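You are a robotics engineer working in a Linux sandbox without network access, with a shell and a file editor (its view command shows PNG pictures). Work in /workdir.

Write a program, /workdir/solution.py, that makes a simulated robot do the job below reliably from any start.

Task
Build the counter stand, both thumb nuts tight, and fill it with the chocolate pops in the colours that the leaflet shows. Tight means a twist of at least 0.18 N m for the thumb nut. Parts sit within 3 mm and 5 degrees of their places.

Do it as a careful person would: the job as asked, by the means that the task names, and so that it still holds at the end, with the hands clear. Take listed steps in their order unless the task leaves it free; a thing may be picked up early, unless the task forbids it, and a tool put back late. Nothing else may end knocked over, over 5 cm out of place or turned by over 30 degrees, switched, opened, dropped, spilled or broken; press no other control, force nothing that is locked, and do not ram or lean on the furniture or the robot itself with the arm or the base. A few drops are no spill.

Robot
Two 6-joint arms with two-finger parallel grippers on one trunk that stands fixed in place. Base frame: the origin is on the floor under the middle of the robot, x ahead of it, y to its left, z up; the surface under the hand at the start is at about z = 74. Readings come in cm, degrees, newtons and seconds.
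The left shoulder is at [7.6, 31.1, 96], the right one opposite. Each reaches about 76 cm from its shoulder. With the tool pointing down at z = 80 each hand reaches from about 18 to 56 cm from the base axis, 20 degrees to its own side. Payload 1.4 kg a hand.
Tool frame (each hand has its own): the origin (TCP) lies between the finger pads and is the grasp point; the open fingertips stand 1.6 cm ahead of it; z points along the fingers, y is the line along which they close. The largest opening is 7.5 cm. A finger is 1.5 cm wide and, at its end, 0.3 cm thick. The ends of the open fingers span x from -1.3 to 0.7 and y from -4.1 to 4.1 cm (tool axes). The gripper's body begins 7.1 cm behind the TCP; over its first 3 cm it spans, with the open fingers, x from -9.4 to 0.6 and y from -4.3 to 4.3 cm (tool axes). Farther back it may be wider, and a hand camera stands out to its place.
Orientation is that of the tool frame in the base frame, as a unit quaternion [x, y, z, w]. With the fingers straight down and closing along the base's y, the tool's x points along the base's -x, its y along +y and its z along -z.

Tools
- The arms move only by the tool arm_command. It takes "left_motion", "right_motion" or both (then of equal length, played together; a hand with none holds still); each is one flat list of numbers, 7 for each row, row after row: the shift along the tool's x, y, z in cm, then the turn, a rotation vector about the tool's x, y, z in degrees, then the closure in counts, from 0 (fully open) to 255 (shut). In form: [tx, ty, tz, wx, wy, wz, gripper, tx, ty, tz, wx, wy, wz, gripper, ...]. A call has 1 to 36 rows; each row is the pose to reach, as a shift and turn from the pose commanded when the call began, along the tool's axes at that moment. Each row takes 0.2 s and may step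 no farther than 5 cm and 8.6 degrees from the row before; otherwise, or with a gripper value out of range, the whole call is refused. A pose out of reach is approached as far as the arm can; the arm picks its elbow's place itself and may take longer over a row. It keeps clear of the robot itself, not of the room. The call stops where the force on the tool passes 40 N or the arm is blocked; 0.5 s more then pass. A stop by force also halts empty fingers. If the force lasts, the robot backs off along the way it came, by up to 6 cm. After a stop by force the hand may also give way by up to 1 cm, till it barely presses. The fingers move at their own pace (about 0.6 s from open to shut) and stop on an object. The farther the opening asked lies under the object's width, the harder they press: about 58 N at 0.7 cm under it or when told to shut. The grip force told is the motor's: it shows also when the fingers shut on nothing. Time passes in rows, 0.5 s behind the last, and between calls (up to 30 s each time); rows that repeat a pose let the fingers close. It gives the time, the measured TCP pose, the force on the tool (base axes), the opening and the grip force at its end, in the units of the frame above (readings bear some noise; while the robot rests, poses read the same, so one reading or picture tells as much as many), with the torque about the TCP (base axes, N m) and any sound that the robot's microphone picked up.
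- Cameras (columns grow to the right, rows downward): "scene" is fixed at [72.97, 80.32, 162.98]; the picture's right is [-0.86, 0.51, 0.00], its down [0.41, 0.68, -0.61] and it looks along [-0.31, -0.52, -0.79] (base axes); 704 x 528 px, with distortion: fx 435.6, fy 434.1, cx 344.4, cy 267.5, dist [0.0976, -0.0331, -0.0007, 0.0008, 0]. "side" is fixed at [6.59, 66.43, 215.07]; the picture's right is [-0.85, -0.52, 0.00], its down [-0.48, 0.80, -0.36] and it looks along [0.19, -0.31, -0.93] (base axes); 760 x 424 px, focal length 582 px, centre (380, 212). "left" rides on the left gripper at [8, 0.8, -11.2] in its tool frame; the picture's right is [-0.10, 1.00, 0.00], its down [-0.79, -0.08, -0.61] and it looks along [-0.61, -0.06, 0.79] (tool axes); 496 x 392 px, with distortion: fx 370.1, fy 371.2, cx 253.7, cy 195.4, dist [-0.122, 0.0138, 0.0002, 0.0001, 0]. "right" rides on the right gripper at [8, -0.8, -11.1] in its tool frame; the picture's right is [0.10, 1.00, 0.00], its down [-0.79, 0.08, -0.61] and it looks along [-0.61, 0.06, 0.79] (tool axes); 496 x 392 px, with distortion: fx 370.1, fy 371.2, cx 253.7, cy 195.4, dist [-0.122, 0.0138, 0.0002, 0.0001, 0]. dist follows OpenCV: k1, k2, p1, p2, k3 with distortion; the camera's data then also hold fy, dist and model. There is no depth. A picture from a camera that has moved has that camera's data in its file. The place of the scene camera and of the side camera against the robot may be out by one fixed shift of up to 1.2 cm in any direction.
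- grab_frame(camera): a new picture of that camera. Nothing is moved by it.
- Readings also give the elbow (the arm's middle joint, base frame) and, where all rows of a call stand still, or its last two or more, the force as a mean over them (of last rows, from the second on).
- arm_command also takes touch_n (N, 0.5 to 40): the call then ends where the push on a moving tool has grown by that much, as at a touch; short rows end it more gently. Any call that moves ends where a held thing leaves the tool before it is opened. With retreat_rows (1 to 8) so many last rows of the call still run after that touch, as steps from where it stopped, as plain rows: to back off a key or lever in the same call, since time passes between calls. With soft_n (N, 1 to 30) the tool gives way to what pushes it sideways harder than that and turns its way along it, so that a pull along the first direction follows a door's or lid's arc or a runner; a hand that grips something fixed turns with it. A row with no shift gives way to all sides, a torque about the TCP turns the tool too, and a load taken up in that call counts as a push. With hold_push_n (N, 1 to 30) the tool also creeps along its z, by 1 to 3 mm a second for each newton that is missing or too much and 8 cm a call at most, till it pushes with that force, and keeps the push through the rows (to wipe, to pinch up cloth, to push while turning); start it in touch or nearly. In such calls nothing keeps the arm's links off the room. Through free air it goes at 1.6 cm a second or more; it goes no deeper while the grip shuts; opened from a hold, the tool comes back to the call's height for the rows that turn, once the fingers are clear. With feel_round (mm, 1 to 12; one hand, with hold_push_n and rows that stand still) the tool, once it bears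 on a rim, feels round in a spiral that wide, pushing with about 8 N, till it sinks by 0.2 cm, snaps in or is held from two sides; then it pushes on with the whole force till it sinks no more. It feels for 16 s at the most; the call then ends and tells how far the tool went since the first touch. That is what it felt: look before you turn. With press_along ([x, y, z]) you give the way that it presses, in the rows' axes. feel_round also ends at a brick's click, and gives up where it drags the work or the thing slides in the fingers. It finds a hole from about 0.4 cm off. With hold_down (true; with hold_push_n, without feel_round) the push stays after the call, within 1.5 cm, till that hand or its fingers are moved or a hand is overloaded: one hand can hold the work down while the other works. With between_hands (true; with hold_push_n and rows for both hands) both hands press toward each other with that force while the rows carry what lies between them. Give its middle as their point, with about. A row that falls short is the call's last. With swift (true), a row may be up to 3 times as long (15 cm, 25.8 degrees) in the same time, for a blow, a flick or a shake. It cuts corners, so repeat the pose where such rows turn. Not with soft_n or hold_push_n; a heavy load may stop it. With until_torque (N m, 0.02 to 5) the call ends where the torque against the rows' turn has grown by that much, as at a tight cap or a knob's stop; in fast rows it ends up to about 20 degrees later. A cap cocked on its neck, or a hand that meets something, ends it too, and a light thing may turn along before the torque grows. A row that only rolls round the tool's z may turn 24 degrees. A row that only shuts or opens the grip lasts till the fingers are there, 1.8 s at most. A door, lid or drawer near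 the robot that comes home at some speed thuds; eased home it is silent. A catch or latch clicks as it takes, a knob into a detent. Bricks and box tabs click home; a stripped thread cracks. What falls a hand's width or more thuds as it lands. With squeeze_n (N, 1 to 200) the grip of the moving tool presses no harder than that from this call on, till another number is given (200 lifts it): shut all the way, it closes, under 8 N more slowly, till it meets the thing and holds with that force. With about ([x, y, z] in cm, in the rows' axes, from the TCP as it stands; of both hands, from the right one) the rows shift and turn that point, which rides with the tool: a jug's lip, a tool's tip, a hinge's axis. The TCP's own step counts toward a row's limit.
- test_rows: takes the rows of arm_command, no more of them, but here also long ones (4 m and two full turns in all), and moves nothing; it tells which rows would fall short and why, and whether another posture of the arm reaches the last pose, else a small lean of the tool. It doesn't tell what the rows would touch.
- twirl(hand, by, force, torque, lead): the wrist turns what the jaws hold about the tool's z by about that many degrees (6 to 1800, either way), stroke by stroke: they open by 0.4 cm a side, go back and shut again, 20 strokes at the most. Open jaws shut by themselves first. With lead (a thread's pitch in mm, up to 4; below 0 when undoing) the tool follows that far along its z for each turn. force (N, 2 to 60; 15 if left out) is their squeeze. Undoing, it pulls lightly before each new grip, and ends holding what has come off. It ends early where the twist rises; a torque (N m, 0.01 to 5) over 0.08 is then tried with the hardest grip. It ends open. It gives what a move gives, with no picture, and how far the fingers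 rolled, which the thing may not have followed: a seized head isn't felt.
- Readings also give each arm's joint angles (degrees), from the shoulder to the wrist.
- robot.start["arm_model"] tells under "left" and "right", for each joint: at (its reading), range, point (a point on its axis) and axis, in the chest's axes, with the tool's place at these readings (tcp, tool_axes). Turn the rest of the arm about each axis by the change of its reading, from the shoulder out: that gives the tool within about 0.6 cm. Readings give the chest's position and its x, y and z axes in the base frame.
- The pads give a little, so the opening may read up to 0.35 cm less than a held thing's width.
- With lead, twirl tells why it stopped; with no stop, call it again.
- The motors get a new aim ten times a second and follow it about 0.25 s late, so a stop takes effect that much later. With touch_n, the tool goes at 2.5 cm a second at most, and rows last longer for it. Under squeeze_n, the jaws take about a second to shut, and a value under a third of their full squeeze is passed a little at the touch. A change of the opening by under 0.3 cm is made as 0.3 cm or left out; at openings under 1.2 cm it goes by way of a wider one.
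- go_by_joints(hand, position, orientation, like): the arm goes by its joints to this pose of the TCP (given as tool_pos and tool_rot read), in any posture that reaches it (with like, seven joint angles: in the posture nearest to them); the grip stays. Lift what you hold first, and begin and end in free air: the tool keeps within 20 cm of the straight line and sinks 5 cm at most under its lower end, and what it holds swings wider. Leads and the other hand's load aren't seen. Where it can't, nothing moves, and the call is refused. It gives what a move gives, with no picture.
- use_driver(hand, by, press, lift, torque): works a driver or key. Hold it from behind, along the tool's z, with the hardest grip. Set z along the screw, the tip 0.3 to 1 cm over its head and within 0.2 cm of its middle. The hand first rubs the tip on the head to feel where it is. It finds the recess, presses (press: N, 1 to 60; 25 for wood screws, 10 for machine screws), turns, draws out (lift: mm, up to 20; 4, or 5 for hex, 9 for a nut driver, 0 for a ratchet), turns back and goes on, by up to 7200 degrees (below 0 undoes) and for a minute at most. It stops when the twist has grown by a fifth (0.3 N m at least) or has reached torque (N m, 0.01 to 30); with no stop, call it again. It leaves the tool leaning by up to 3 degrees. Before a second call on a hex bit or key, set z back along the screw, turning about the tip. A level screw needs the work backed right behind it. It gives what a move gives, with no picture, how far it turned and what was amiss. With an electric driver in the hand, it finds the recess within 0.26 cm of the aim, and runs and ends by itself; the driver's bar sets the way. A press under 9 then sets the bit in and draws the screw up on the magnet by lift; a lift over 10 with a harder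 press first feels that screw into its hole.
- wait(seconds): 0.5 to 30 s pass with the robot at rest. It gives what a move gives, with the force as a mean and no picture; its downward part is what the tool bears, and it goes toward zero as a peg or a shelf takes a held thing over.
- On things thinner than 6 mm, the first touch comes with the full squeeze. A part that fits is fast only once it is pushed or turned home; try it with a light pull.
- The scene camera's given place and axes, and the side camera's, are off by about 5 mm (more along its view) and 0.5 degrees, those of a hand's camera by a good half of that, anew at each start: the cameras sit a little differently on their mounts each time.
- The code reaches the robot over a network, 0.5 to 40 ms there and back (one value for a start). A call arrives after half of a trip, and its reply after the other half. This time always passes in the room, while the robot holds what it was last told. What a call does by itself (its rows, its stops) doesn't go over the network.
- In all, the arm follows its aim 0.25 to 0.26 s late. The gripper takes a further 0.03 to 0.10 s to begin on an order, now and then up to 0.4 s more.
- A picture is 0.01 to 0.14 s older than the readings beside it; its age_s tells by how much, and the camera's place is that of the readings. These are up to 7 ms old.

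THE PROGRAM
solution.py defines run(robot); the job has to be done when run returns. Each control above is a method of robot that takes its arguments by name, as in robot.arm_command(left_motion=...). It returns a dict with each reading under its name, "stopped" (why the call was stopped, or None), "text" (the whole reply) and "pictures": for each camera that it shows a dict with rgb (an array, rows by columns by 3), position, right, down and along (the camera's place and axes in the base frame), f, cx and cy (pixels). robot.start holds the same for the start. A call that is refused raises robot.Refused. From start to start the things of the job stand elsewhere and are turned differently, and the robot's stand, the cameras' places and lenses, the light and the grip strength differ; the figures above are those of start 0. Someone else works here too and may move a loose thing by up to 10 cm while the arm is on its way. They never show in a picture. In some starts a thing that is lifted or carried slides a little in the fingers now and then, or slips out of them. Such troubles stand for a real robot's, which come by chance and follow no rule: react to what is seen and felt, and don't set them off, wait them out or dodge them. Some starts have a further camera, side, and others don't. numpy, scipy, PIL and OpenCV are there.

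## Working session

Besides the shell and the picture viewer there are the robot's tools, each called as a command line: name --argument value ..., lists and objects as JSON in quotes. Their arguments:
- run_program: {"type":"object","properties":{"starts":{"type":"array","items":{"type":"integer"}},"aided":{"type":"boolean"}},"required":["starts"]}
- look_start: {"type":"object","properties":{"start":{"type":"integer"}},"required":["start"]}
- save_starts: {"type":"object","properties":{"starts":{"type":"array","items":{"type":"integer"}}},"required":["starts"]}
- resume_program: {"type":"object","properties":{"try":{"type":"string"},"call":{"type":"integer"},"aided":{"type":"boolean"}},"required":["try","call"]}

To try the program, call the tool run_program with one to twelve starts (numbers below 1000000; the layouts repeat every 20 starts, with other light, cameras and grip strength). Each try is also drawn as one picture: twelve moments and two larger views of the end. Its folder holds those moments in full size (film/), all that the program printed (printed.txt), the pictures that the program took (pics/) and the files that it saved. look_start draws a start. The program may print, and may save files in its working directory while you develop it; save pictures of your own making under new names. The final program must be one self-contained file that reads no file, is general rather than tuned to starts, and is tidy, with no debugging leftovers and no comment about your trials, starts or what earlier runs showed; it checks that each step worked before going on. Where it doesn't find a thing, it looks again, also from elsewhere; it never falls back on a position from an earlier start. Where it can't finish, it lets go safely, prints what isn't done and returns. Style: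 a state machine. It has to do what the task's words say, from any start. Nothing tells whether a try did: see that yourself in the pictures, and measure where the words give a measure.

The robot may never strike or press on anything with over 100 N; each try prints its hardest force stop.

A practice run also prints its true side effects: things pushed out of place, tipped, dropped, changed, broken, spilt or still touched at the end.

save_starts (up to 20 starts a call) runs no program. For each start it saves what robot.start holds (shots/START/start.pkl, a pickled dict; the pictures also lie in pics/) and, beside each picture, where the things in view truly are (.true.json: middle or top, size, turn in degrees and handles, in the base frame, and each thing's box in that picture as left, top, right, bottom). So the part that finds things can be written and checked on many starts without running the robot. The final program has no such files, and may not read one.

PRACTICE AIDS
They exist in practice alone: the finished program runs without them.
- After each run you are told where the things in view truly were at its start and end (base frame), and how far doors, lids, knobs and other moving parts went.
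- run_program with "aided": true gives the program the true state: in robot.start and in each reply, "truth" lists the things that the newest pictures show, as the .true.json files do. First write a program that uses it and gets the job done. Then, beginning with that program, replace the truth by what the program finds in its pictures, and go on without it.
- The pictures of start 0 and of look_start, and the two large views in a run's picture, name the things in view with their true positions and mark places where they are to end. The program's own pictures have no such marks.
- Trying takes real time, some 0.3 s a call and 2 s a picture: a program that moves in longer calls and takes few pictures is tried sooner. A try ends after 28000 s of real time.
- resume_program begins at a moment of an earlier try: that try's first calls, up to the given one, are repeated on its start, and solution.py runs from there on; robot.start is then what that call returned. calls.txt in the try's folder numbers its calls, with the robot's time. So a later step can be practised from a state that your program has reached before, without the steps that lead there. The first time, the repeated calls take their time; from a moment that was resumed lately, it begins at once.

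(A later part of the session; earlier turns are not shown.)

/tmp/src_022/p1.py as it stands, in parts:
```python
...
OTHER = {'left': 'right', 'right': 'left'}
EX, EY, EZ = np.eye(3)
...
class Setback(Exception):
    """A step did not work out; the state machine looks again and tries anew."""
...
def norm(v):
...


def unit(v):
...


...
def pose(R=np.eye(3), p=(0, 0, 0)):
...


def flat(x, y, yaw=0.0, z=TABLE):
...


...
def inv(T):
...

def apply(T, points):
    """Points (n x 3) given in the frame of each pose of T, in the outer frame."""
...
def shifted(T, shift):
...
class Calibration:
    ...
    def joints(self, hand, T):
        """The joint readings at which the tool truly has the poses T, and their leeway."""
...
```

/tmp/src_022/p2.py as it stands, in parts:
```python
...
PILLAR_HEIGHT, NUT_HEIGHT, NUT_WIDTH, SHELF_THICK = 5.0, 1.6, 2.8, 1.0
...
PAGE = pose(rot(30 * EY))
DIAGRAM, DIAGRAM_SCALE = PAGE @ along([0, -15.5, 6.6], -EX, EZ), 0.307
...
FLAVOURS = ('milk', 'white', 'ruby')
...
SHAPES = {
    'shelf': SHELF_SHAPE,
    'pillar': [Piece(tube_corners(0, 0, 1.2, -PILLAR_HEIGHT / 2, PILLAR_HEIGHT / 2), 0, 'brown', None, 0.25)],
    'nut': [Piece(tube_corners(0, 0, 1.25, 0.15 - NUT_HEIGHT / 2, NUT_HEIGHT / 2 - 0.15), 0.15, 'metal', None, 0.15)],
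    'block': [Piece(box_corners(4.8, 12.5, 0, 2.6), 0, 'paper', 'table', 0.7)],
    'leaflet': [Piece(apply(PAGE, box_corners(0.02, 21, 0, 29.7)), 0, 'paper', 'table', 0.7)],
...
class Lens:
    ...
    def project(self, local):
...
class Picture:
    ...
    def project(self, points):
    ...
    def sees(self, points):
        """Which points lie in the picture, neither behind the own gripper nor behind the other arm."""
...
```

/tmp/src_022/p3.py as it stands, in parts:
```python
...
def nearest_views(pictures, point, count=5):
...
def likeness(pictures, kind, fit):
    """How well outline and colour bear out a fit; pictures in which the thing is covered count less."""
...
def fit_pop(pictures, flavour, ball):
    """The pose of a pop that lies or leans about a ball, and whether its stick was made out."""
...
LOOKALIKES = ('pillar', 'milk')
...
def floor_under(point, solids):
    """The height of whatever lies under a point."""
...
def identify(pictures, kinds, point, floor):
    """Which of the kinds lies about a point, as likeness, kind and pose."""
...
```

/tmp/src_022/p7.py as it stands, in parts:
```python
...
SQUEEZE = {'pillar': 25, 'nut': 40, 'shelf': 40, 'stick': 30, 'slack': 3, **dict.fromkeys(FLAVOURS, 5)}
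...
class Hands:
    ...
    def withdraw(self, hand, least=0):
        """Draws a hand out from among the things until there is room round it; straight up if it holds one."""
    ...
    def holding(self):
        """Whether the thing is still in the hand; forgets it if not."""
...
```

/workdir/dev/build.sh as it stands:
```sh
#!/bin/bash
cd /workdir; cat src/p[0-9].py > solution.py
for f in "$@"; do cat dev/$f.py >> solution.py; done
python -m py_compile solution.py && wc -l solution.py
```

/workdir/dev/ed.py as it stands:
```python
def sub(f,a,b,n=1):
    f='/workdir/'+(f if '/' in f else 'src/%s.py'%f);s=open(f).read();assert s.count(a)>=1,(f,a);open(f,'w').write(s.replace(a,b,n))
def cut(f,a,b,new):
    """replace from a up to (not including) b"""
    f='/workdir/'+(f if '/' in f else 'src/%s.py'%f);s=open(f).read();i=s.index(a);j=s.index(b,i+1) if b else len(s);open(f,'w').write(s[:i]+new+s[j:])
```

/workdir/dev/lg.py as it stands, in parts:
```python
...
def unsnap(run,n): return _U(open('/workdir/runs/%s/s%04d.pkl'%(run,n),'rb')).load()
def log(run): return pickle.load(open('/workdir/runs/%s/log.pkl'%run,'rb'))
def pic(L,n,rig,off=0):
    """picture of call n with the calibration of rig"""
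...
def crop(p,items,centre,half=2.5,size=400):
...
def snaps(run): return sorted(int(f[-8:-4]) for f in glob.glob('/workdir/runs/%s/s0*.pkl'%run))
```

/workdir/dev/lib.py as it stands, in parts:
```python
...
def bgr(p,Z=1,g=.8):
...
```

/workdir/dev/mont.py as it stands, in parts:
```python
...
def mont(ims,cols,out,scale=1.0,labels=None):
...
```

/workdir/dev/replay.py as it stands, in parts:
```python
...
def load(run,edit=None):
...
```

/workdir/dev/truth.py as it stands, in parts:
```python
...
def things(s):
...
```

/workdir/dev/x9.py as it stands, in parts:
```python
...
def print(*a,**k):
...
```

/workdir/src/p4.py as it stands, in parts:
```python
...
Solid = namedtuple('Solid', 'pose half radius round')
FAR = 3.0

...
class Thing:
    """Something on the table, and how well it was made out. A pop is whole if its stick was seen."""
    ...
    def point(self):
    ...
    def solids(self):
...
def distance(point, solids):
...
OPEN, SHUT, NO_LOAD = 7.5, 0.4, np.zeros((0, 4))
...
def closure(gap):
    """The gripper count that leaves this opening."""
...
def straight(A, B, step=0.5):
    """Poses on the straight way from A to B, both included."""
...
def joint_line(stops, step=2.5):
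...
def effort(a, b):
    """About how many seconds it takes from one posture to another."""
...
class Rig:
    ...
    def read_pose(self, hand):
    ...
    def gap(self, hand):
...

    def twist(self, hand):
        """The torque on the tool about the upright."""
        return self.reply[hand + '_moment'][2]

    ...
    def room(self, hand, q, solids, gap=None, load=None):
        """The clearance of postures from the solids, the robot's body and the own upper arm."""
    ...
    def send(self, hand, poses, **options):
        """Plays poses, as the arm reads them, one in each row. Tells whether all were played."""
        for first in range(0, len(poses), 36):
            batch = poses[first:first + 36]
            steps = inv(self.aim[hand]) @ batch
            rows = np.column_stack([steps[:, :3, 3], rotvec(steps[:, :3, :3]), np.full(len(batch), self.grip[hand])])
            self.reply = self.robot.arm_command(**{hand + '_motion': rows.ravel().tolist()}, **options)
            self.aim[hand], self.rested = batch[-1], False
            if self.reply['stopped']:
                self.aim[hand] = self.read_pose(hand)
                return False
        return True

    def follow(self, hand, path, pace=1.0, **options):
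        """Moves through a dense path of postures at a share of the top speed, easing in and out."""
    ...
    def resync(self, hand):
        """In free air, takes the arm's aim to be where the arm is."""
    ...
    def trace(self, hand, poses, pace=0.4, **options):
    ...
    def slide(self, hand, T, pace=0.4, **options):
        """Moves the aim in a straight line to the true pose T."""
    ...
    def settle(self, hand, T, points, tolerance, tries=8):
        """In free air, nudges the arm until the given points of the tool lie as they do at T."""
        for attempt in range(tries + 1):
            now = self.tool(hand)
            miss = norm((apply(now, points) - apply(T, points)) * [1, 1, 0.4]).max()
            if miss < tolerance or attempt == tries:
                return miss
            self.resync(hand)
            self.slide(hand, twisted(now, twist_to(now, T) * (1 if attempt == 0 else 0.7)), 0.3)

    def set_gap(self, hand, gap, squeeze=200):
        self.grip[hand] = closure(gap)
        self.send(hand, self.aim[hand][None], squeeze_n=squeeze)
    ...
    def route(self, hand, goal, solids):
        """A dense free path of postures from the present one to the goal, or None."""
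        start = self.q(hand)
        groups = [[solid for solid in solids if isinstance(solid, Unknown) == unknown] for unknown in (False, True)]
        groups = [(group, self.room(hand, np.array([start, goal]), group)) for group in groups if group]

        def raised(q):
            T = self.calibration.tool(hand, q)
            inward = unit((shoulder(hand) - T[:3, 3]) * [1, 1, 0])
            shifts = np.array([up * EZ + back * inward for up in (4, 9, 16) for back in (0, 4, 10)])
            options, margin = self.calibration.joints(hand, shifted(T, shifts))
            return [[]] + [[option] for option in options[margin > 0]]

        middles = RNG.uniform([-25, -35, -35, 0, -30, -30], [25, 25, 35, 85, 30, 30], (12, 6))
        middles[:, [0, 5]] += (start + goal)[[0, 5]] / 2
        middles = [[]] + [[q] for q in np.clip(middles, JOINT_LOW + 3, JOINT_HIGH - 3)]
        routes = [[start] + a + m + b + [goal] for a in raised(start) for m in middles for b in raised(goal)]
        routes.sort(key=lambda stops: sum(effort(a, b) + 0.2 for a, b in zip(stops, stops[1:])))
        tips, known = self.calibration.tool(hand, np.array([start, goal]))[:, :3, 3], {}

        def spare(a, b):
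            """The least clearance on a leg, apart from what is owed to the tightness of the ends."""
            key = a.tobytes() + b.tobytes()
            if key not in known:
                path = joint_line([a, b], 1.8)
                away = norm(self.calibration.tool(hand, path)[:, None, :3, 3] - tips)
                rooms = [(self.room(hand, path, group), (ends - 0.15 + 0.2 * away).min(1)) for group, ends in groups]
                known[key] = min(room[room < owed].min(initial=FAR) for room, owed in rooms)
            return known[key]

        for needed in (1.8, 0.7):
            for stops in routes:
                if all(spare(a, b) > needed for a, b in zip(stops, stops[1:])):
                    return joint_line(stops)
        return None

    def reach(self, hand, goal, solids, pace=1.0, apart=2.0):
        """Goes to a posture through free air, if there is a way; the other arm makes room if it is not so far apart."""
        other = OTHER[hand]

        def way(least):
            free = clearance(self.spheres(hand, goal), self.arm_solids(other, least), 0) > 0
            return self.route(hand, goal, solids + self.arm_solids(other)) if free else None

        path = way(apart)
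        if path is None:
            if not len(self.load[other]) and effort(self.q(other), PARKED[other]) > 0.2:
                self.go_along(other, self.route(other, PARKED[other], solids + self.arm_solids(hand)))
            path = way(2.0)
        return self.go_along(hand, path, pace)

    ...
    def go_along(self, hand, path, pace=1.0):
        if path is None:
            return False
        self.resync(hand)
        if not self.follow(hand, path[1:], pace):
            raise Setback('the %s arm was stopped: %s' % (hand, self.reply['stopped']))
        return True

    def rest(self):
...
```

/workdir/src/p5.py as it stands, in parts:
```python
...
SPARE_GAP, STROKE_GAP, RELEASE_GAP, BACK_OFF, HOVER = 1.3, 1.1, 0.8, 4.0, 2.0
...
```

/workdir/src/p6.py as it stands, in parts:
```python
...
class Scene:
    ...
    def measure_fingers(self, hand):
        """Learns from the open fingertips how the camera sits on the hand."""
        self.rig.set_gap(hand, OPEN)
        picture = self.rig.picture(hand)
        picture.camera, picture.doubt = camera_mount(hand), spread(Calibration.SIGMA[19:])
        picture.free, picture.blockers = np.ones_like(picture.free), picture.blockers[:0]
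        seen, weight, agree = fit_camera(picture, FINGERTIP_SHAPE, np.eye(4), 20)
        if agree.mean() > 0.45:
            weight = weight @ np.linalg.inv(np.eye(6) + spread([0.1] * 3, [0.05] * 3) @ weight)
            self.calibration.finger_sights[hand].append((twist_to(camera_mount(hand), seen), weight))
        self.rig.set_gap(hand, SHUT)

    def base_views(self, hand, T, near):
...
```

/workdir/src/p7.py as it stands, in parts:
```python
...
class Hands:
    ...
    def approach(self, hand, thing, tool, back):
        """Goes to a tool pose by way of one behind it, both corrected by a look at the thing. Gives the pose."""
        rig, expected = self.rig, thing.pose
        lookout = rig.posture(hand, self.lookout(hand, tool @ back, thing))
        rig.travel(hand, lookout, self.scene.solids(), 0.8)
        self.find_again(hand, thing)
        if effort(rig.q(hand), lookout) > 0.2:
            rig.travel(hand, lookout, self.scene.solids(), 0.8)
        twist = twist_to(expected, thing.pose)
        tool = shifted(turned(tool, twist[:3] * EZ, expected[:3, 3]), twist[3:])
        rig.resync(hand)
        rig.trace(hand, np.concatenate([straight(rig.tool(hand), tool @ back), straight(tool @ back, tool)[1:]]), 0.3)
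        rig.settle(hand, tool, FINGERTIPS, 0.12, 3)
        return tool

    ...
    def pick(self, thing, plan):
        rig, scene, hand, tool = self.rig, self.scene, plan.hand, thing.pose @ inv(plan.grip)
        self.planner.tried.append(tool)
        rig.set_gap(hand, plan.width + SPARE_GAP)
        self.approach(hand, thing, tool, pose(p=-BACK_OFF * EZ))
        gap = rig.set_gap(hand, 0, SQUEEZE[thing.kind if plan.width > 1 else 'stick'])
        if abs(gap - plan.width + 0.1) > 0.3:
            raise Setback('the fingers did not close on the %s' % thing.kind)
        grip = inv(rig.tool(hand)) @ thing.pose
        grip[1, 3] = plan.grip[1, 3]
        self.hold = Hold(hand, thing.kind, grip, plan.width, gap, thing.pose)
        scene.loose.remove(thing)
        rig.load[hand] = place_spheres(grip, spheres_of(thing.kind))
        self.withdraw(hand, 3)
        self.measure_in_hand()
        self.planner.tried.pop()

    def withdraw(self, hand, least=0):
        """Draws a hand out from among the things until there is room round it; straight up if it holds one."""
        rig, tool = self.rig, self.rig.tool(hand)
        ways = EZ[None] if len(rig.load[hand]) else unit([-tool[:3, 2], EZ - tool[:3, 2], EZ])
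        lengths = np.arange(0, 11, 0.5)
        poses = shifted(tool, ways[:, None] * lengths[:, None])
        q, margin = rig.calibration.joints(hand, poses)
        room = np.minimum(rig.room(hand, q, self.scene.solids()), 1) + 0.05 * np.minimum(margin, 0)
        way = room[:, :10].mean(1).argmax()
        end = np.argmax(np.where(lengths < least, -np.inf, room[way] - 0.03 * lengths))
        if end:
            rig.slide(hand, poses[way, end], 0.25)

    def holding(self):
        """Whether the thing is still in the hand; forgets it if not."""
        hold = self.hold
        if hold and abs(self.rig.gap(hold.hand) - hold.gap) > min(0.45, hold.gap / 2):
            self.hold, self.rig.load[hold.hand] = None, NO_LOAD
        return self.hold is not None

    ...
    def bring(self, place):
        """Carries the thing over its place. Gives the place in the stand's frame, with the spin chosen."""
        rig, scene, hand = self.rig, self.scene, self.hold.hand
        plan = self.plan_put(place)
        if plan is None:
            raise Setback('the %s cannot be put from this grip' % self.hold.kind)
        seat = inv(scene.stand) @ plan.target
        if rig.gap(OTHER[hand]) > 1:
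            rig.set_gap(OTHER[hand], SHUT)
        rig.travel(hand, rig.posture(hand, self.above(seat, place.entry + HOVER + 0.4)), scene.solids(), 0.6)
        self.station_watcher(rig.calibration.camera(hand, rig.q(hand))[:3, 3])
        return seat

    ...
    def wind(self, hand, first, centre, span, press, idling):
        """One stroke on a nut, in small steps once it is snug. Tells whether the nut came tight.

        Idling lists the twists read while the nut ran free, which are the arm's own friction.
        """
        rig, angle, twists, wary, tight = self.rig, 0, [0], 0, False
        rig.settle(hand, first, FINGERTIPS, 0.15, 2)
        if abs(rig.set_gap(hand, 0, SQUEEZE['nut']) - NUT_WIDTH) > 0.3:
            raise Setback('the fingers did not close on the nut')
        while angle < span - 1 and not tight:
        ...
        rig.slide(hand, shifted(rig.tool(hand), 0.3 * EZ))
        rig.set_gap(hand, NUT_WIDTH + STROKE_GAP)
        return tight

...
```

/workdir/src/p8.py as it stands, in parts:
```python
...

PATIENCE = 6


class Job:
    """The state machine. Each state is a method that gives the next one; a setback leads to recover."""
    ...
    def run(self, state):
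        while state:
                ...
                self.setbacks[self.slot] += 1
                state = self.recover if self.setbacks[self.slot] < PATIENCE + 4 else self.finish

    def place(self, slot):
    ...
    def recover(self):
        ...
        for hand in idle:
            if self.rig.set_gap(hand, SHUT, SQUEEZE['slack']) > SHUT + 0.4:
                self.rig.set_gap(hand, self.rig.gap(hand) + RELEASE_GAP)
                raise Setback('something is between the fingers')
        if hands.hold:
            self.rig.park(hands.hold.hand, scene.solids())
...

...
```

```bash
cd /workdir/dev; cat sv.py | head -50; sed -n '/^def find_stick/,$p' ../src/p3.py
```

```text
from lib import *
class G: pass
def survey(run):
    d=pickle.load(open(glob.glob('/workdir/runs/%s/survey.pkl'%run)[0],'rb'));c=Calibration();c.errors,c.doubt,c.places,c.finger_sights=d['errors'],d['doubt'],d['places'],d['fs'];c.sights=[c.Sight(*s) for s in d['sights']];c.drifts=[np.ones(3)]*len(c.places)
    g=G();g.calibration=c;g.lenses={}
    for h in HANDS: g.lenses[h]=l=Lens.__new__(Lens);l.__dict__=d['lens'][h]
    sc=Scene(g)
    for p in d['pics']:
        P=Picture(cv2.imdecode(p['rgb'],1),g.lenses[p['hand']],p['hand'],p['q'],p['gap'],p['camera'],p['doubt']);P.blockers=p['blockers'];P.on_stand=p['on_stand'];sc.pictures.append(P)
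        if P.on_stand is not None: P.camera=c.stand@P.on_stand
        else: P.camera,P.doubt=c.camera(P.hand,P.q),c.camera_doubt(P.hand,P.q)
    sc.truth=d['truth'];return sc
RUNS=sorted(os.path.basename(os.path.dirname(f)) for f in glob.glob('/workdir/runs/*/survey.pkl'))
def truths(sc,run):
    """true things in the estimated frame: (kind, pose)"""
    k=int(run.split('start')[1])%20;T=list(sc.truth)
    for t in truth.things(k):
        if not any(t['name']==u['name'] and norm(np.subtract(t['centre'],u['centre']))<.5 for u in T): T.append(t)
    b=[t for t in T if t['name']=='stand base'][0];G=sc.stand@inv(flat(*b['centre'][:2],b['yaw']+90));out=[]
    for t in T: out.append((t['name'],apply(G,np.array(t['centre'],float)),t['yaw']+bearing(G[:3,0]),t['tilt']))
    return out
def find_stick(pictures, ball, flavour, directions):
    """Of the directions from a ball to the tip of its stick, the one that the pictures bear out best, and how well."""
    steps = np.append(np.linspace(BALL + 0.5, STICK - 0.4, 12), STICK + np.array([0.6, 1.0, 1.4]))
    signs, total, count = np.where(steps < STICK, 1, -1), 0, 0
    for picture in pictures:
        centre = fit_thing([picture], SHAPES[flavour][:1], pose(p=ball), spread([0.01] * 3, [0.2] * 3), 5).pose[:3, 3]
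        sight = unit(centre - picture.eye)
        points = centre + directions[:, None] * steps[:, None]
        aside = 0.5 * unit(np.cross(directions, sight))[:, None]
        shown = picture.sees(points) & (norm(np.cross(points - centre, sight)) > BALL + 0.15)
        uv = picture.project(np.array([points, points + aside, points - aside]))
        pale, bright = sample(picture.colour('stick'), uv), sample(picture.tones[..., 2], uv)
        line = pale[0] - np.maximum(pale[1:].min(0), 0.5 * pale[1:].max(0))
        ridge = np.minimum(pale[0], np.abs(bright[0] - bright[1:]).min(0) / 0.15)
        total = total + (np.maximum(line, 0.7 * ridge) * shown) @ signs
        count = count + shown[:, signs > 0].sum(1)
    scores = total / (0.5 * count + 0.5 * count.max() + 6)
    return directions[scores.argmax()], scores.max()


def seek_ball(picture, flavour, T, doubt, reach):
    """The pose near T at which the colour and the rings of a ball best suit a picture."""
    turns = np.vstack([np.zeros(3), 1.3 * RNG.multivariate_normal(np.zeros(3), doubt[:3, :3], 24)])
    shifts = grid(*[np.arange(-reach, reach + 1, 1.5)] * 2)
    shifts, ball = shifts[norm(shifts) <= reach], T[:3, 3]

    def mean_at(image, points):
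        uv = picture.project(points) + shifts[:, None]
        free = sample(picture.free, uv)
        return (sample(image, uv) * free).sum(1) / (free.sum(1) + 12)

    spokes, colour = outline(SHAPES[flavour][0], T, picture.eye)[0] - ball, picture.colour(flavour)
    face = mean_at(colour, ball + np.vstack([0.5 * spokes, 0.85 * spokes])) - mean_at(colour, ball + 1.15 * spokes)
    poses = twisted(T, np.column_stack([turns, 0 * turns]))
    rings = [np.vstack([outline(ring, P, picture.eye)[0] for ring in RINGS[flavour]]) for P in poses]
    scores = face + 1.5 * np.array([mean_at(picture.thin_lines(flavour), points) for points in rings])
    turn, shift = np.unravel_index(np.argmax(scores - 0.1 * (norm(shifts) / reach) ** 2), scores.shape)
    ray = picture.rays(picture.project(ball) + shifts[shift])
    return pose(poses[turn, :3, :3], picture.eye + ray * norm(ball - picture.eye))


def borne_out(fit, pieces, spare=12):
    """The share of some pieces' visible outline that was found, in the picture that shows them best."""
    agreeing, visible = fit.support[:, pieces].sum(1).T
    return (agreeing / (visible + spare)).max()


def refit_pop(pictures, flavour, T, doubt, reach, ground=None):
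    """A pop's pose near T: first by its ball and rings, then with its stick as well."""
    nearest = min(pictures, key=lambda picture: norm(picture.eye - T[:3, 3]))
    head = [SHAPES[flavour][0]._replace(ground=ground)] + RINGS[flavour]
    ball = fit_thing(pictures, head, T, doubt, 5, seek_ball(nearest, flavour, T, doubt, reach))
    turns = RNG.multivariate_normal(np.zeros(3), ball.doubt[:3, :3] + np.eye(3), 600) * RNG.uniform(0, 2.5, (600, 1))
    stick, score = find_stick(pictures, ball.pose[:3, 3], flavour, -rot(turns) @ ball.pose[:3, 2])
    guess = along(ball.pose[:3, 3], -stick, T[:3, 0]) if score > 0.25 else ball.pose
    fit = fit_thing(pictures, head + SHAPES[flavour][1:], T, doubt, 4, guess)
    return fit.pose, max(likeness(pictures, flavour, fit), borne_out(fit, [1, 2, 3]) ** 2,
                         borne_out(fit, [0], 4) * borne_out(fit, [4]))


def refit(pictures, kind, T, doubt, reach):
    """The pose of a thing that is expected near T, and how well the pictures bear it out."""
    if kind in FLAVOURS:
        seen, merit = refit_pop(pictures, kind, T, doubt, reach)
        return (seen, merit) if merit > 0.35 else refit_pop(pictures, kind, T, doubt, reach, 'any')
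    fit = fit_thing(pictures, SHAPES[kind], T, doubt, reach)
    return fit.pose, max(likeness(pictures, kind, fit), borne_out(fit, slice(1, None)) ** 2)


def shows_stick(picture, flavour, T):
    """Whether a picture shows a good length of the stick of a pop at T."""
    return fit_thing([picture], SHAPES[flavour], T, spread([0.5] * 3, [0.05] * 3), 3).support[0, 1, 0] > 16


def crosswise(eyes, others, point):
    """The sines of the angles, seen from above, between the eyes' and the others' lines to a point."""
    a, b = (unit((np.reshape(v, (-1, 3)) - point) * [1, 1, 0]) for v in (eyes, others))
    return norm(np.cross(a[:, None], b))


def fit_pop(pictures, flavour, ball):
    """The pose of a pop that lies or leans about a ball, and whether its stick was made out."""
    stick, score = find_stick(pictures, ball, flavour, lying(np.arange(0, 360, 1.5)))
    if score < 0.65 or ball[2] > TABLE + BALL + 0.5:
        other, other_score = find_stick(pictures, ball, flavour, DIRECTIONS[ball[2] + STICK * DIRECTIONS[:, 2] > TABLE - 0.3])
        if other_score > score + 0.12 or ball[2] > TABLE + BALL + 0.5:
            stick, score = other, other_score
    T = along(ball, -stick)
    return fit_thing(pictures, SHAPES[flavour], T, spread([4] * 3, [0.2] * 3), 4).pose, score > 0.25


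# For each small kind: its radius, and the heights at which its middle is looked for.
SMALL = {'pillar': (1.2, (1.5, 2.8, 4.1)), 'nut': (1.4, (1.5, 2.8, 9.6)),
         **{flavour: (BALL, (1.5, 2.8, 4.1, 6.0, 8.2, 9.6)) for flavour in FLAVOURS}}
LOOKALIKES = ('pillar', 'milk')


def blobs(pictures, view):
    """Round patches in the colours of the small kinds, as kind and point, the best borne out first."""
    found = []
    for height in SMALL['milk'][1]:
        kinds = [kind for kind in SMALL if height in SMALL[kind][1]]
        colours, seen = view.lay(pictures, lambda p: np.dstack([p.colour(SHAPES[k][0].colour) for k in kinds]), height)
        for kind, colour in zip(kinds, np.moveaxis(colours, -1, 0)):
            disc = view.stencil(lambda x, y: np.hypot(x, y) < SMALL[kind][0] - 0.2, 4)
            ring = view.stencil(lambda x, y: np.abs(np.hypot(x, y) - SMALL[kind][0] - 1.2) < 0.5, 4)
            score = cv2.filter2D(np.ascontiguousarray(colour), -1, disc / disc.sum() - ring / ring.sum())
            peaks = (score > 0.22) & (score == ndimage.maximum_filter(score, int(2.4 / view.step) | 1))
            ranks = score[peaks] * np.minimum(seen[peaks], 4) ** 0.5 * (1 if height == BALL else 0.7)
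            found += [(rank, kind, point) for rank, point in zip(ranks, view.points(height)[peaks])]
    return [blob[1:] for blob in sorted(found, key=lambda blob: -blob[0])]


def floor_under(point, solids):
    """The height of whatever lies under a point."""
    heights = np.arange(TABLE, point[2], 0.1)
    return heights[clearance(vec(*point[:2], heights, 0)[:, None], solids, 0) < 0].max(initial=TABLE)


def first_guesses(kind, point, floor):
    """Poses that a small thing about a point may have, with their doubt and a handicap."""
    if kind in FLAVOURS:
        return [(pose(p=point), spread([0.01] * 3, [0.8, 0.8, 0.25 if point[2] < TABLE + 2 else 0.7]), 0)]
    radius, half = ROUND[kind]
    return [(flat(*point[:2], 0, floor + half), spread([0.3, 0.3, 0.01], [0.8, 0.8, 0.25]), 0)] + [
        (along([*point[:2], floor + radius], heading(yaw)), spread([1, 1, 15], [0.8, 0.8, 0.25]), 0.12)
        for yaw in range(105, 270, 30)]


def identify(pictures, kinds, point, floor):
    """Which of the kinds lies about a point, as likeness, kind and pose."""
    options = [(handicap, kind, T, doubt) for kind in kinds for T, doubt, handicap in first_guesses(kind, point, floor)]
    best = (0, None, None)
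    for handicap, kind, T, doubt in sorted(options, key=lambda option: option[0]):
        if not handicap or best[0] < 0.5:
            fit = fit_thing(pictures, SHAPES[kind][:1], T, doubt, 12)
            best = max(best, (likeness(pictures, kind, fit) - handicap, kind, fit.pose), key=lambda found: found[0])
    return best


def before_page(eye, point, leaflet):
    """Whether a point, seen from the eye, has the leaflet's drawings behind it."""
    a, b = apply(inv(leaflet @ PAGE), [eye, point])
    _, y, z = a + (b - a) * a[0] / (a[0] - b[0])
    return a[0] < b[0] and abs(y) < 20.5 and 1 < z < 30


def spot(pictures, view, solids, leaflet):
    """The small things that the pictures show, apart from the solids and from what is drawn on the leaflet."""
    things, bodies = [], []
    for kind, point in blobs(pictures, view):
        if distance(point, solids + bodies) < 0.5:
            continue
        showing = [p for p in nearest_views(pictures, point, 8) if in_sight(p.eye[None], point[None], solids, 0).all()
                   and in_sight(np.array([p.eye, 2 * point - p.eye]), point[None], bodies, 0.3).all()][:5]
        telling = [p for p in showing if not before_page(p.eye, point, leaflet)]
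        ball = Piece(np.zeros((1, 3)), 1.2, SHAPES[kind][0].colour, None, 0.3)
        if not telling or np.mean([filling(p, ball, pose(p=point)) for p in telling]) < 0.3:
            continue
        merit, kind, T = identify(showing, LOOKALIKES if kind in LOOKALIKES else [kind], point, floor_under(point, solids))
        if merit > 0.3 and distance(T[:3, 3], solids + bodies) > 0.6:
            things.append(Thing(kind, T, merit))
            if kind in FLAVOURS:
                things[-1].pose, things[-1].whole = fit_pop(nearest_views(pictures, T[:3, 3]) or showing, kind, T[:3, 3])
            bodies += things[-1].solids[:1]
    return things



def read_dots(picture, T, dots):
    """The flavours of the dots on a diagram near T, or None if they are not clear."""
    fit = fit_thing([picture], DIAGRAM_SHAPE, T, spread([1] * 3, [0.7] * 3), 20)
    disc = np.vstack([radius * heading(np.arange(0, 360, 30)) for radius in (0.1, 0.2, 0.3)])
    points = apply(fit.pose, dots[:, None] + disc)
    if agreement(fit) < 0.6 or not picture.sees(points).all():
        return None
    paper = np.median(sample(picture.tones, picture.project(apply(fit.pose, grid([-2.9, 2.9], [-3, 0, 3], [0])))), 0)
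    red, blue, _ = (sample(picture.tones, picture.project(points)).mean(1) - paper).T
    return [('white' if r < 0.17 else 'ruby' if b > -0.08 else 'milk') for r, b in zip(red, blue)]
```

```bash
cd /workdir/dev; cat replay.py | head -30; cat > tmp.py <<'E'
from lg import *
run='022_start150';L=log(run);j=unsnap(run,100)
seen={}
for n in range(0,222):
    for t in L[n][2].get('truth') or []:
        if 'pillar' in t['name'] or 'ruby' in t['name']: seen.setdefault((t['name'][:6],tuple(t['centre'])),[]).append(n)
for k,v in seen.items():
    if len(v)>3: print(k,v[0],v[-1])
ims=[];lab=[]
for c in ([40.4,-33.5,76.5],[50.7,62.9,75.6]):
  c=np.array(c);k=0
  for n,(name,kk,r) in enumerate(L[:101]):
    if name=='grab_frame' and n>12:
        p=pic(L,n,j.rig)
        if p.sees(c[None]).all() and k<6: ims.append(crop(p,[(SHAPES['milk'][:1],pose(p=c),(0,0,255))] if 0 else [],c,7,300));lab.append('%d %.0f'%(n,norm(p.eye-c)));k+=1
mont(ims,6,'/workdir/v/a.png',1,lab)
E
python tmp.py
```

```text
from lib import *
class Diverged(BaseException): pass
class Replay:
    Refused=RuntimeError
    def __init__(s,run,strict=True): s.L=pickle.load(open('/workdir/runs/%s/log.pkl'%run,'rb'));s.start=s.L[0][2];s.i=0;s.strict=strict
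    def __getattr__(s,name):
        def call(**k):
            s.i+=1
            if s.i>=len(s.L): raise Diverged('end of log')
            n,k0,r=s.L[s.i]
            if n!=name or set(k)!=set(k0) or s.strict and any(np.shape(k[a])!=np.shape(k0[a]) or (not isinstance(k[a],str) and not np.allclose(k[a],k0[a],atol=.02)) for a in k): raise Diverged('call %d differs'%s.i)
            r=dict(r)
            if r.get('pictures'): r['pictures']={c:{**p,'rgb':cv2.imdecode(p['rgb'],1)} for c,p in r['pictures'].items()}
            return r
        return call
def load(run,edit=None):
    import types
    src=open('/workdir/runs/%s/solution.py'%run).read()
    if edit: src=edit(src)
    m=types.ModuleType('sol');sys.modules['sol']=m;exec(compile(src,'/workdir/runs/%s/solution.py'%run,'exec'),m.__dict__)
    os.makedirs('/tmp/f',exist_ok=True);os.chdir('/tmp/f');os.system('rm -f /tmp/f/*');return m
('wooden', (62.5, 34.8, 76.5)) 0 128
('wooden', (40.5, -32.8, 76.5)) 0 221
('ruby c', (31.7, -14.6, 74.8)) 0 221
('ruby c', (64.2, 4.7, 74.9)) 0 106
('ruby c', (30.6, -27.3, 74.7)) 0 221
('ruby c', (52.8, 61.4, 74.9)) 117 221
('wooden', (54.2, 20.4, 88.2)) 133 137
('wooden', (54.3, 20.1, 78.7)) 157 160
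('wooden', (54.3, 20.2, 78.7)) 162 221
```

View /workdir/v/a.png

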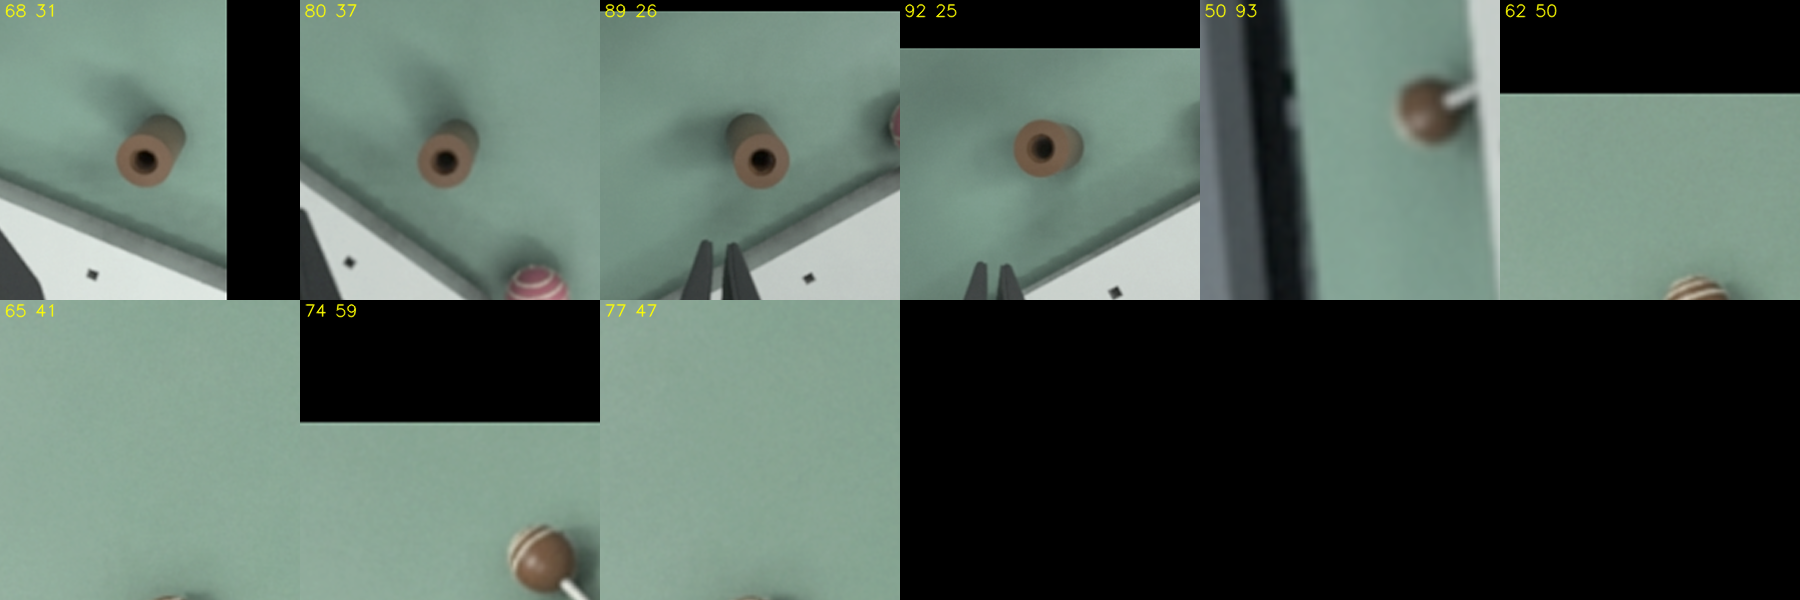

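```bash
cd /workdir/dev; grep -n "class Setback" -A3 ../src/p1.py; cat > tmp.py <<'E'
from ed import *
# lookalikes
sub('p3','''    """Which of the kinds lies about a point, as likeness, kind and pose."""
''','''    """The thing of one of the kinds that best suits the pictures about a point."""
''')
sub('p3','''    best = (0, None, None)
''','''    best = Thing(None, None, -1)
''')
sub('p3','''        if not handicap or best[0] < 0.5:''','''        if not handicap or best.merit < 0.5:''')
sub('p3','''            best = max(best, (likeness(pictures, kind, fit) - handicap, kind, fit.pose), key=lambda found: found[0])
''','''            best = max(best, Thing(kind, fit.pose, likeness(pictures, kind, fit) - handicap), key=lambda thing: thing.merit)
''')
cut('p3','''        merit, kind, T = identify(showing, LOOK''','''def read_dots''','''        floor = floor_under(point, solids)
        thing = identify(showing, LOOKALIKES if kind in LOOKALIKES else [kind], point, floor)
        if thing.merit > 0.3 and distance(thing.point, solids + bodies) > 0.6:
            if thing.kind in FLAVOURS:
                thing.pose, thing.whole = fit_pop(nearest_views(pictures, thing.point) or showing, thing.kind, thing.point)
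            if thing.kind in LOOKALIKES and not thing.whole:
                pillar = identify(showing, ['pillar'], point, floor)
                thing = pillar if pillar.merit > max(0.7 * thing.merit, 0.3) else thing
            things.append(thing)
            bodies += thing.solids[:1]
    return things


''')
# stops
sub('p4','''        """Plays poses, as the arm reads them, one in each row. Tells whether all were played."""''',
'''        """Plays poses, as the arm reads them, one in each row. Tells whether all were played or a torque ended them."""''')
sub('p4','''                self.aim[hand] = self.read_pose(hand)
                return False
''','''                self.resync(hand)
                if 'torque' in self.reply['stopped']:
                    return False
                raise Setback(self.reply['stopped'].split(';')[0])
''')
sub('p4','''        if not self.follow(hand, path[1:], pace):
            raise Setback('the %s arm was stopped: %s' % (hand, self.reply['stopped']))
        return True
''','''        return self.follow(hand, path[1:], pace)
''')
# routes
sub('p4','FAR = 3.0','FAR = 4.0')
sub('p4','''        """A dense free path of postures from the present one to the goal, or None."""''',
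'''        """A dense free path of postures from the present one to the goal, short and roomy; or None."""''')
sub('p4','''        routes.sort(key=lambda stops: sum(effort(a, b) + 0.2 for a, b in zip(stops, stops[1:])))
''','''        lengths = [sum(effort(a, b) + 0.2 for a, b in zip(stops, stops[1:])) for stops in routes]
''')
cut('p4','''        for needed in (1.8, 0.7):''','''    def reach(''','''        best, cheapest = None, np.inf
        for length, stops in sorted(zip(lengths, routes), key=lambda pair: pair[0]):
            least = FAR
            for a, b in zip(stops, stops[1:]):
                if least > 0.7 and length + (FAR - least) ** 2 < cheapest:
                    least = min(least, spare(a, b))
            if least > 0.7 and length + (FAR - least) ** 2 < cheapest:
                best, cheapest = joint_line(stops), length + (FAR - least) ** 2
        return best

''')
E
python tmp.py; grep -rhn "STOP" ../runs/02*/dbg.txt | sed 's/.*STOP stopped in row [0-9]* (\w* hand): //' | sed 's/[0-9.]\+/N/g' | sort | uniq -c
```

```text
21:class Setback(Exception):
22-    """A step did not work out; the state machine looks again and tries anew."""
23-
24-
      1 the arm was blocked; the commanded pose is now the measured one
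      1 the force on the tool passed its limit at N N (the readings are from after the stop); the commanded pose is now the measured one
      8 the held thing left the tool; the commanded pose is now the measured one
     52 the torque grew by the amount asked; the commanded pose is now the measured one
```

```bash
cd /workdir/dev; cat > tmp.py <<'E'
from ed import *
sub('p1','''    """A step did not work out; the state machine looks again and tries anew."""
''','''    """A step did not work out; the state machine looks again and tries anew."""


class PoorPlan(Setback):
    """A plan does not suit a thing as it is now seen; a new plan will do."""
''')
sub('p7','''        rig.resync(hand)
        rig.trace(hand, np.concatenate([straight(rig.tool(hand), tool @ back), straight(tool @ back, tool)[1:]]), 0.3)
''','''        q, margin = rig.calibration.joints(hand, np.array([tool @ back, tool]))
        if margin.min() < -1.5 or norm(twist[3:]) > 1 and rig.room(hand, q, self.scene.solids(thing)).min() < 0:
            raise PoorPlan('the %s lies otherwise than planned for' % thing.kind)
        rig.resync(hand)
        rig.trace(hand, np.concatenate([straight(rig.tool(hand), tool @ back), straight(tool @ back, tool)[1:]]), 0.3)
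        if norm((rig.tool(hand) - tool)[:3, 3]) > 1.3:
            raise Setback('the fingers were held up on their way to the %s' % thing.kind)
''')
sub('p7','''        rig.set_gap(hand, SHUT)
        tool = self.approach''','''        self.set_fingers(hand, SHUT)
        tool = self.approach''')
sub('p7','''        rig.set_gap(hand, plan.width + SPARE_GAP)
''','''        self.set_fingers(hand, plan.width + SPARE_GAP)
''')
cut('p7','''    def withdraw(''','''    def holding(''','''    def withdraw(self, hand, least=0, gap=None):
        """Draws a hand out from among the things until it has room, also for the given gap; straight up if it holds one."""
        rig, tool = self.rig, self.rig.tool(hand)
        ways = EZ[None] if len(rig.load[hand]) else unit([-tool[:3, 2], EZ - tool[:3, 2], EZ])
        lengths = np.arange(0, 11, 0.5)
        poses = shifted(tool, ways[:, None] * lengths[:, None])
        q, margin = rig.calibration.joints(hand, poses)
        rooms = np.minimum([rig.room(hand, q, self.scene.solids(), g) for g in (None, gap)], 1) + 0.05 * np.minimum(margin, 0)
        way = rooms[0, :, :10].mean(1).argmax()
        end = np.argmax(np.where(lengths < least, -np.inf, rooms[:, way].min(0) - 0.03 * lengths))
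        if end:
            rig.slide(hand, poses[way, end], 0.25)

    def set_fingers(self, hand, gap):
        """Opens or shuts an empty hand, gently and clear of all things."""
        rig = self.rig
        if rig.grip[hand] != closure(gap):
            self.withdraw(hand, 0, gap)
            if rig.set_gap(hand, gap, SQUEEZE['slack']) > gap and rig.grip_force(hand) > 1.2:
                rig.set_gap(hand, rig.gap(hand) + RELEASE_GAP)
                raise Setback('something is between the fingers')

''')
sub('p7','''        if rig.gap(OTHER[hand]) > 1:
            rig.set_gap(OTHER[hand], SHUT)
''','''        self.set_fingers(OTHER[hand], SHUT)
''')
sub('p7','''        rig.set_gap(hand, NUT_WIDTH + STROKE_GAP)
        rig.travel''','''        self.set_fingers(hand, NUT_WIDTH + STROKE_GAP)
        rig.travel''')
sub('p4','''    def twist(self, hand):''','''    def grip_force(self, hand):
        return self.reply[hand + '_gripper_force']

    def twist(self, hand):''')
sub('p8','''            if self.rig.set_gap(hand, SHUT, SQUEEZE['slack']) > SHUT + 0.4:
                self.rig.set_gap(hand, self.rig.gap(hand) + RELEASE_GAP)
                raise Setback('something is between the fingers')
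''','''            hands.set_fingers(hand, SHUT)
''')
sub('p8','''            self.rig.set_gap(hand, SHUT)
''','''            self.hands.set_fingers(hand, SHUT)
''')
sub('p8','''                state = self.recover if self.setbacks[self.slot] < PATIENCE + 4 else self.finish
''','''                if self.setbacks[self.slot] >= PATIENCE + 4:
                    state = self.finish
                else:
                    state = self.choose if isinstance(trouble, PoorPlan) else self.recover
''')
sub('p8','''

PATIENCE = 6
''','''
# So many setbacks are borne for one slot.
PATIENCE = 8
''')
E
python tmp.py; ./build.sh dbg x9; cat dry.py | head -60
```

```text
2629 solution.py
"""dry run of the built solution.py with a kinematic mock robot and perfect sight"""
import sys,os,types,time
import pl,truth,numpy as np
def dry(k):
    m=types.ModuleType('sol');sys.modules['sol']=m;exec(compile(open('/workdir/solution.py').read(),'/workdir/solution.py','exec'),m.__dict__)
    d='/tmp/dry%d'%k;os.makedirs(d,exist_ok=True);os.chdir(d);os.system('rm -f %s/*'%d);m.overlay=lambda *a:None;m.snap=lambda *a:None
    S,things=pl.world(k);things=[m.Thing(t.kind,t.pose) for t in things];J=[];start=truth.start(k)
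    class Mock:
        Refused=KeyError
        def __init__(s): s.start=start;s.r={a:b for a,b in start.items() if a!='pictures'};s.r['stopped']=None;s.r['text']='';s.wound=0
        def wait(s,seconds): s.r['clock']+=seconds;return dict(s.r)
        def grab_frame(s,camera): return dict(s.r,pictures={camera:start['pictures'][camera]})
        def arm_command(s,**a):
            h=[h for h in m.HANDS if h+'_motion' in a][0];rows=np.reshape(a[h+'_motion'],(-1,7));j=J[0]
            P=m.pose(m.rot(np.vstack([np.zeros(3),rows[:,3:6]])),np.vstack([np.zeros(3),rows[:,:3]]));t=m.twist_to(P[:-1],P[1:])
            assert m.norm(t[:,3:]).max()<=5 and m.norm(t[:,:3]).max()<=8.6,'step'
            T=pl.rd(s.r,h)@P[-1];s.r[h+'_tool_pos']=T[:3,3];s.r[h+'_tool_rot']=m.Rotation.from_matrix(T[:3,:3]).as_quat();s.r['clock']+=.2*len(rows)+.5
            nut=j.slot in j.scene.mounted and j.slot.kind=='nut';g=rows[-1,6]
            s.r[h+'_finger_gap']=(2.8 if nut else j.plan.width-.1) if g==255 else (253-g)*.0301
            if nut and g==255: s.wound+=m.norm(rows[-1,3:6])
            if not nut: s.wound=0
            s.r[h+'_moment']=[0,0,.04+.045*max(s.wound-600,0)*(g==255)];return dict(s.r)
    init=m.Job.__init__;m.Job.__init__=lambda j,r:(J.append(j),init(j,r))[1]
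    def first(j):
        for h in m.HANDS: j.rig.set_gap(h,m.SHUT);j.rig.picture(h)
        j.scene.calibration.new_place(20,np.array([S[0,3],S[1,3],m.bearing(S[:3,0])]));j.scene.loose=[t for t in things if t.kind in m.SMALL or t.kind=='shelf']
        j.scene.fixtures=[t for t in things if t not in j.scene.loose];j.scene.leaflet=[t.pose for t in things if t.kind=='leaflet'][0]
        j.scene.spots=m.grid(np.arange(-16,18,1.5),np.arange(-55,55,1.5),[m.TABLE])+S[:3,3]*[1,1,0];return j.survey
    m.Job.start=first;m.Scene.sweep=m.Scene.take_stock=m.Scene.find_stand=lambda *a:None
    m.Scene.read_leaflet=lambda s:'ruby milk white ruby milk white ruby milk white'.split()
    m.Scene.register=lambda s,p,*a:setattr(p,'on_stand',m.inv(s.stand)@p.camera)
    m.shows_stick=lambda p,f,T:m.angle_between(p.eye-T[:3,3],T[:3,2])>30;m.refit=lambda P,kind,T,*a:(T,.9);nh=m.Hands.nut_height;m.Hands.nut_height=lambda *a:nh(*a)*0
    dr=m.Hands.drag
    def drag(H,t,s):
        dr(H,t,s);t.pose=m.along(t.point,-m.lying(m.bearing(m.apply(s.first,1.6*m.EZ)+s.shift-t.point))) if t.kind in m.FLAVOURS else m.shifted(t.pose,.7*s.shift)
    m.Hands.drag=drag
    t0=time.time();r=Mock();m.run(r);print(k,'robot s %.0f cpu %.0f'%(r.r['clock'],time.time()-t0))
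for k in sys.argv[1:]: dry(int(k))
```

```bash
cd /workdir/dev; sed -n '/def stand/,/def joint_error/p' ../src/p1.py; (python dry.py 16 17 18 > /tmp/a.txt 2>&1 & python dry.py 11 13 5 > /tmp/b.txt 2>&1; wait); cat /tmp/a.txt /tmp/b.txt; grep -h "NOROUTE\|Trace" /tmp/dry{16,17,18,11,13,5}/dbg.txt | cut -c1-200
```

```text
    def stand(self):
        return flat(*self.places[-1])

    def new_place(self, drift, place=None):
        """From now on the stand may be off its last place by about drift cm."""
        self.places.append(self.places[-1] if place is None else place)
        self.drifts.append(drift * np.array([1, 1, 3]))
        self.place_doubt = spread(self.drifts[-1] if place is None else np.zeros(3))

    @staticmethod
    def joint_error(hand, q, e):
The stand is built and filled.
16 robot s 914 cpu 92
The stand is built and filled.
17 robot s 857 cpu 46
The stand is built and filled.
18 robot s 780 cpu 35
The stand is built and filled.
11 robot s 931 cpu 68
The stand is built and filled.
13 robot s 911 cpu 72
The stand is built and filled.
5 robot s 949 cpu 60
```

View /workdir/runs/022_start151/film.png

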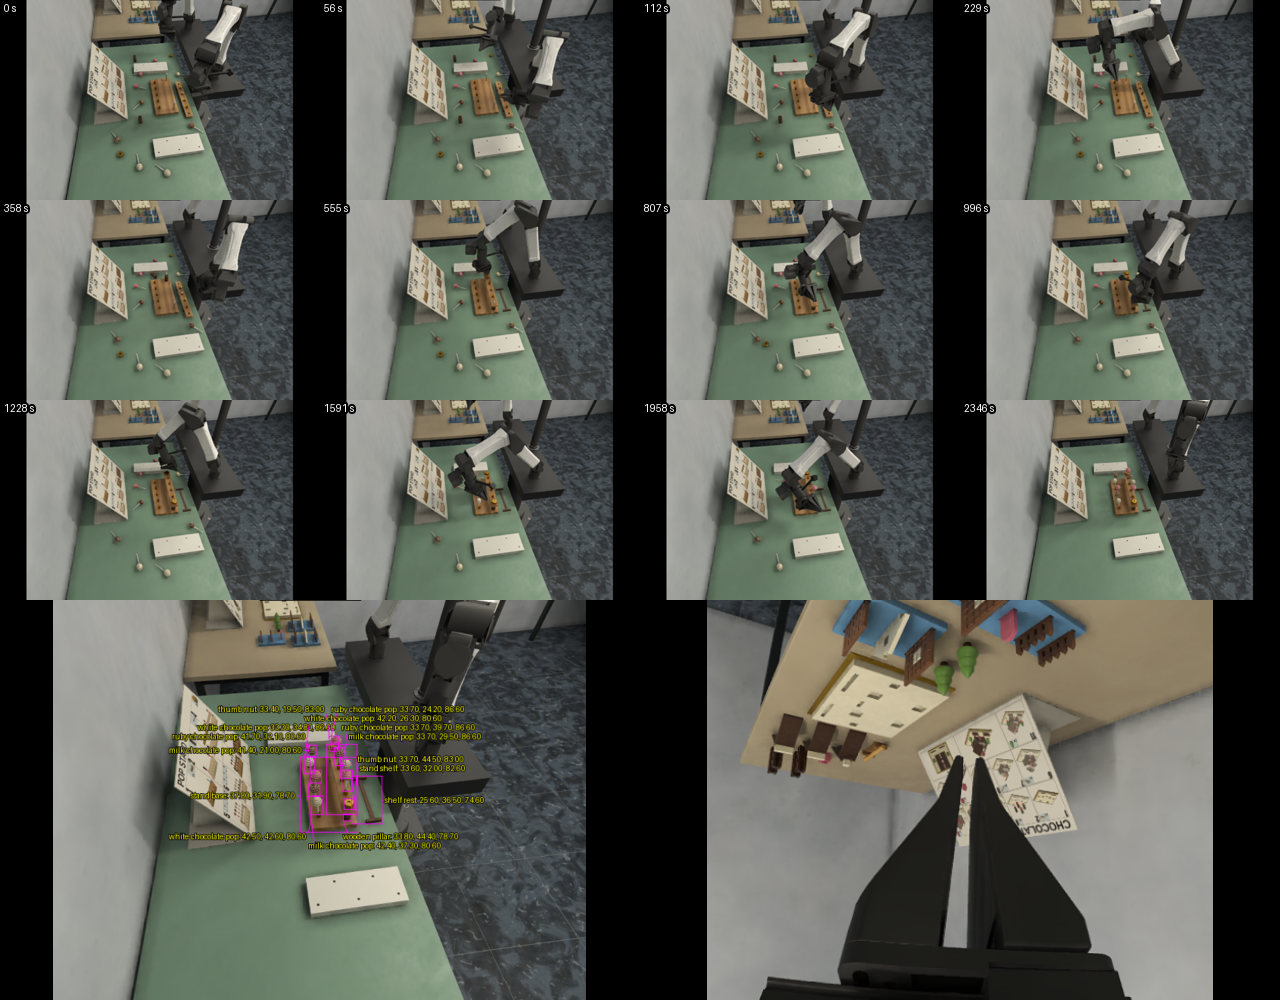

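```bash
cd /workdir/dev; grep -n "DIAGRAM\|^PAGE" ../src/p2.py; ls ../runs/022_start151 | grep -v '^[ds][0-9]'; cat > col.py <<'E'
from lg import *
ims=[];lab=[]
for run in sorted(glob.glob('/workdir/runs/%s_start*'%sys.argv[1])):
    run=os.path.basename(run);L=log(run);s=snaps(run)[1];j=unsnap(run,s)
    n=max(i for i in range(s+1) if L[i][0]=='grab_frame');p=pic(L,n,j.rig);T=j.scene.leaflet@PAGE
    D=j.scene.leaflet@DIAGRAM;c=D[:3,3];up=T[:3,2];right=np.cross(up,D[:3,2])
    u,v=np.meshgrid(np.linspace(-7,7,280),np.linspace(5,-5,200));uv=p.project((c+u[...,None]*right+v[...,None]*up).reshape(-1,3)).reshape(200,280,2).astype(np.float32)
    a=cv2.remap(bgr(p),uv[...,0],uv[...,1],cv2.INTER_CUBIC)
    last={}
    T=[r[2]['truth'] for r in L if r[2].get('truth')][-1];b=np.full((120,280,3),200,np.uint8)
    base=[t for t in T if t['name']=='stand base'][0];S=flat(*base['centre'][:2],base['yaw']+90)
    for t in T:
        x,y,z=apply(inv(S),np.array(t['centre'],float))
        col={'milk':(40,70,120),'whit':(255,255,255),'ruby':(120,80,220),'thum':(0,200,220)}.get(t['name'][:4])
        if col and z>5: cv2.circle(b,(int(140-y*8),int(60-x*8)),12 if t['name'][:4]!='thum' else 7,col,-1)
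    ims.append(np.vstack([a,b]));lab.append(run[-3:])
mont(ims,6,'/workdir/v/a.png',1,lab)
E
python col.py 022
```

```text
35:PAGE = pose(rot(30 * EY))
36:DIAGRAM, DIAGRAM_SCALE = PAGE @ along([0, -15.5, 6.6], -EX, EZ), 0.307
37:DIAGRAM_SHAPE = [Piece(DIAGRAM_SCALE * box_corners(7, 15, -0.02, 0.02), 0, 'ink', 'paper', 0.15)]
calls.txt
cases.pkl
dbg.txt
film
film.png
log.pkl
pics
printed.txt
solution.py
```

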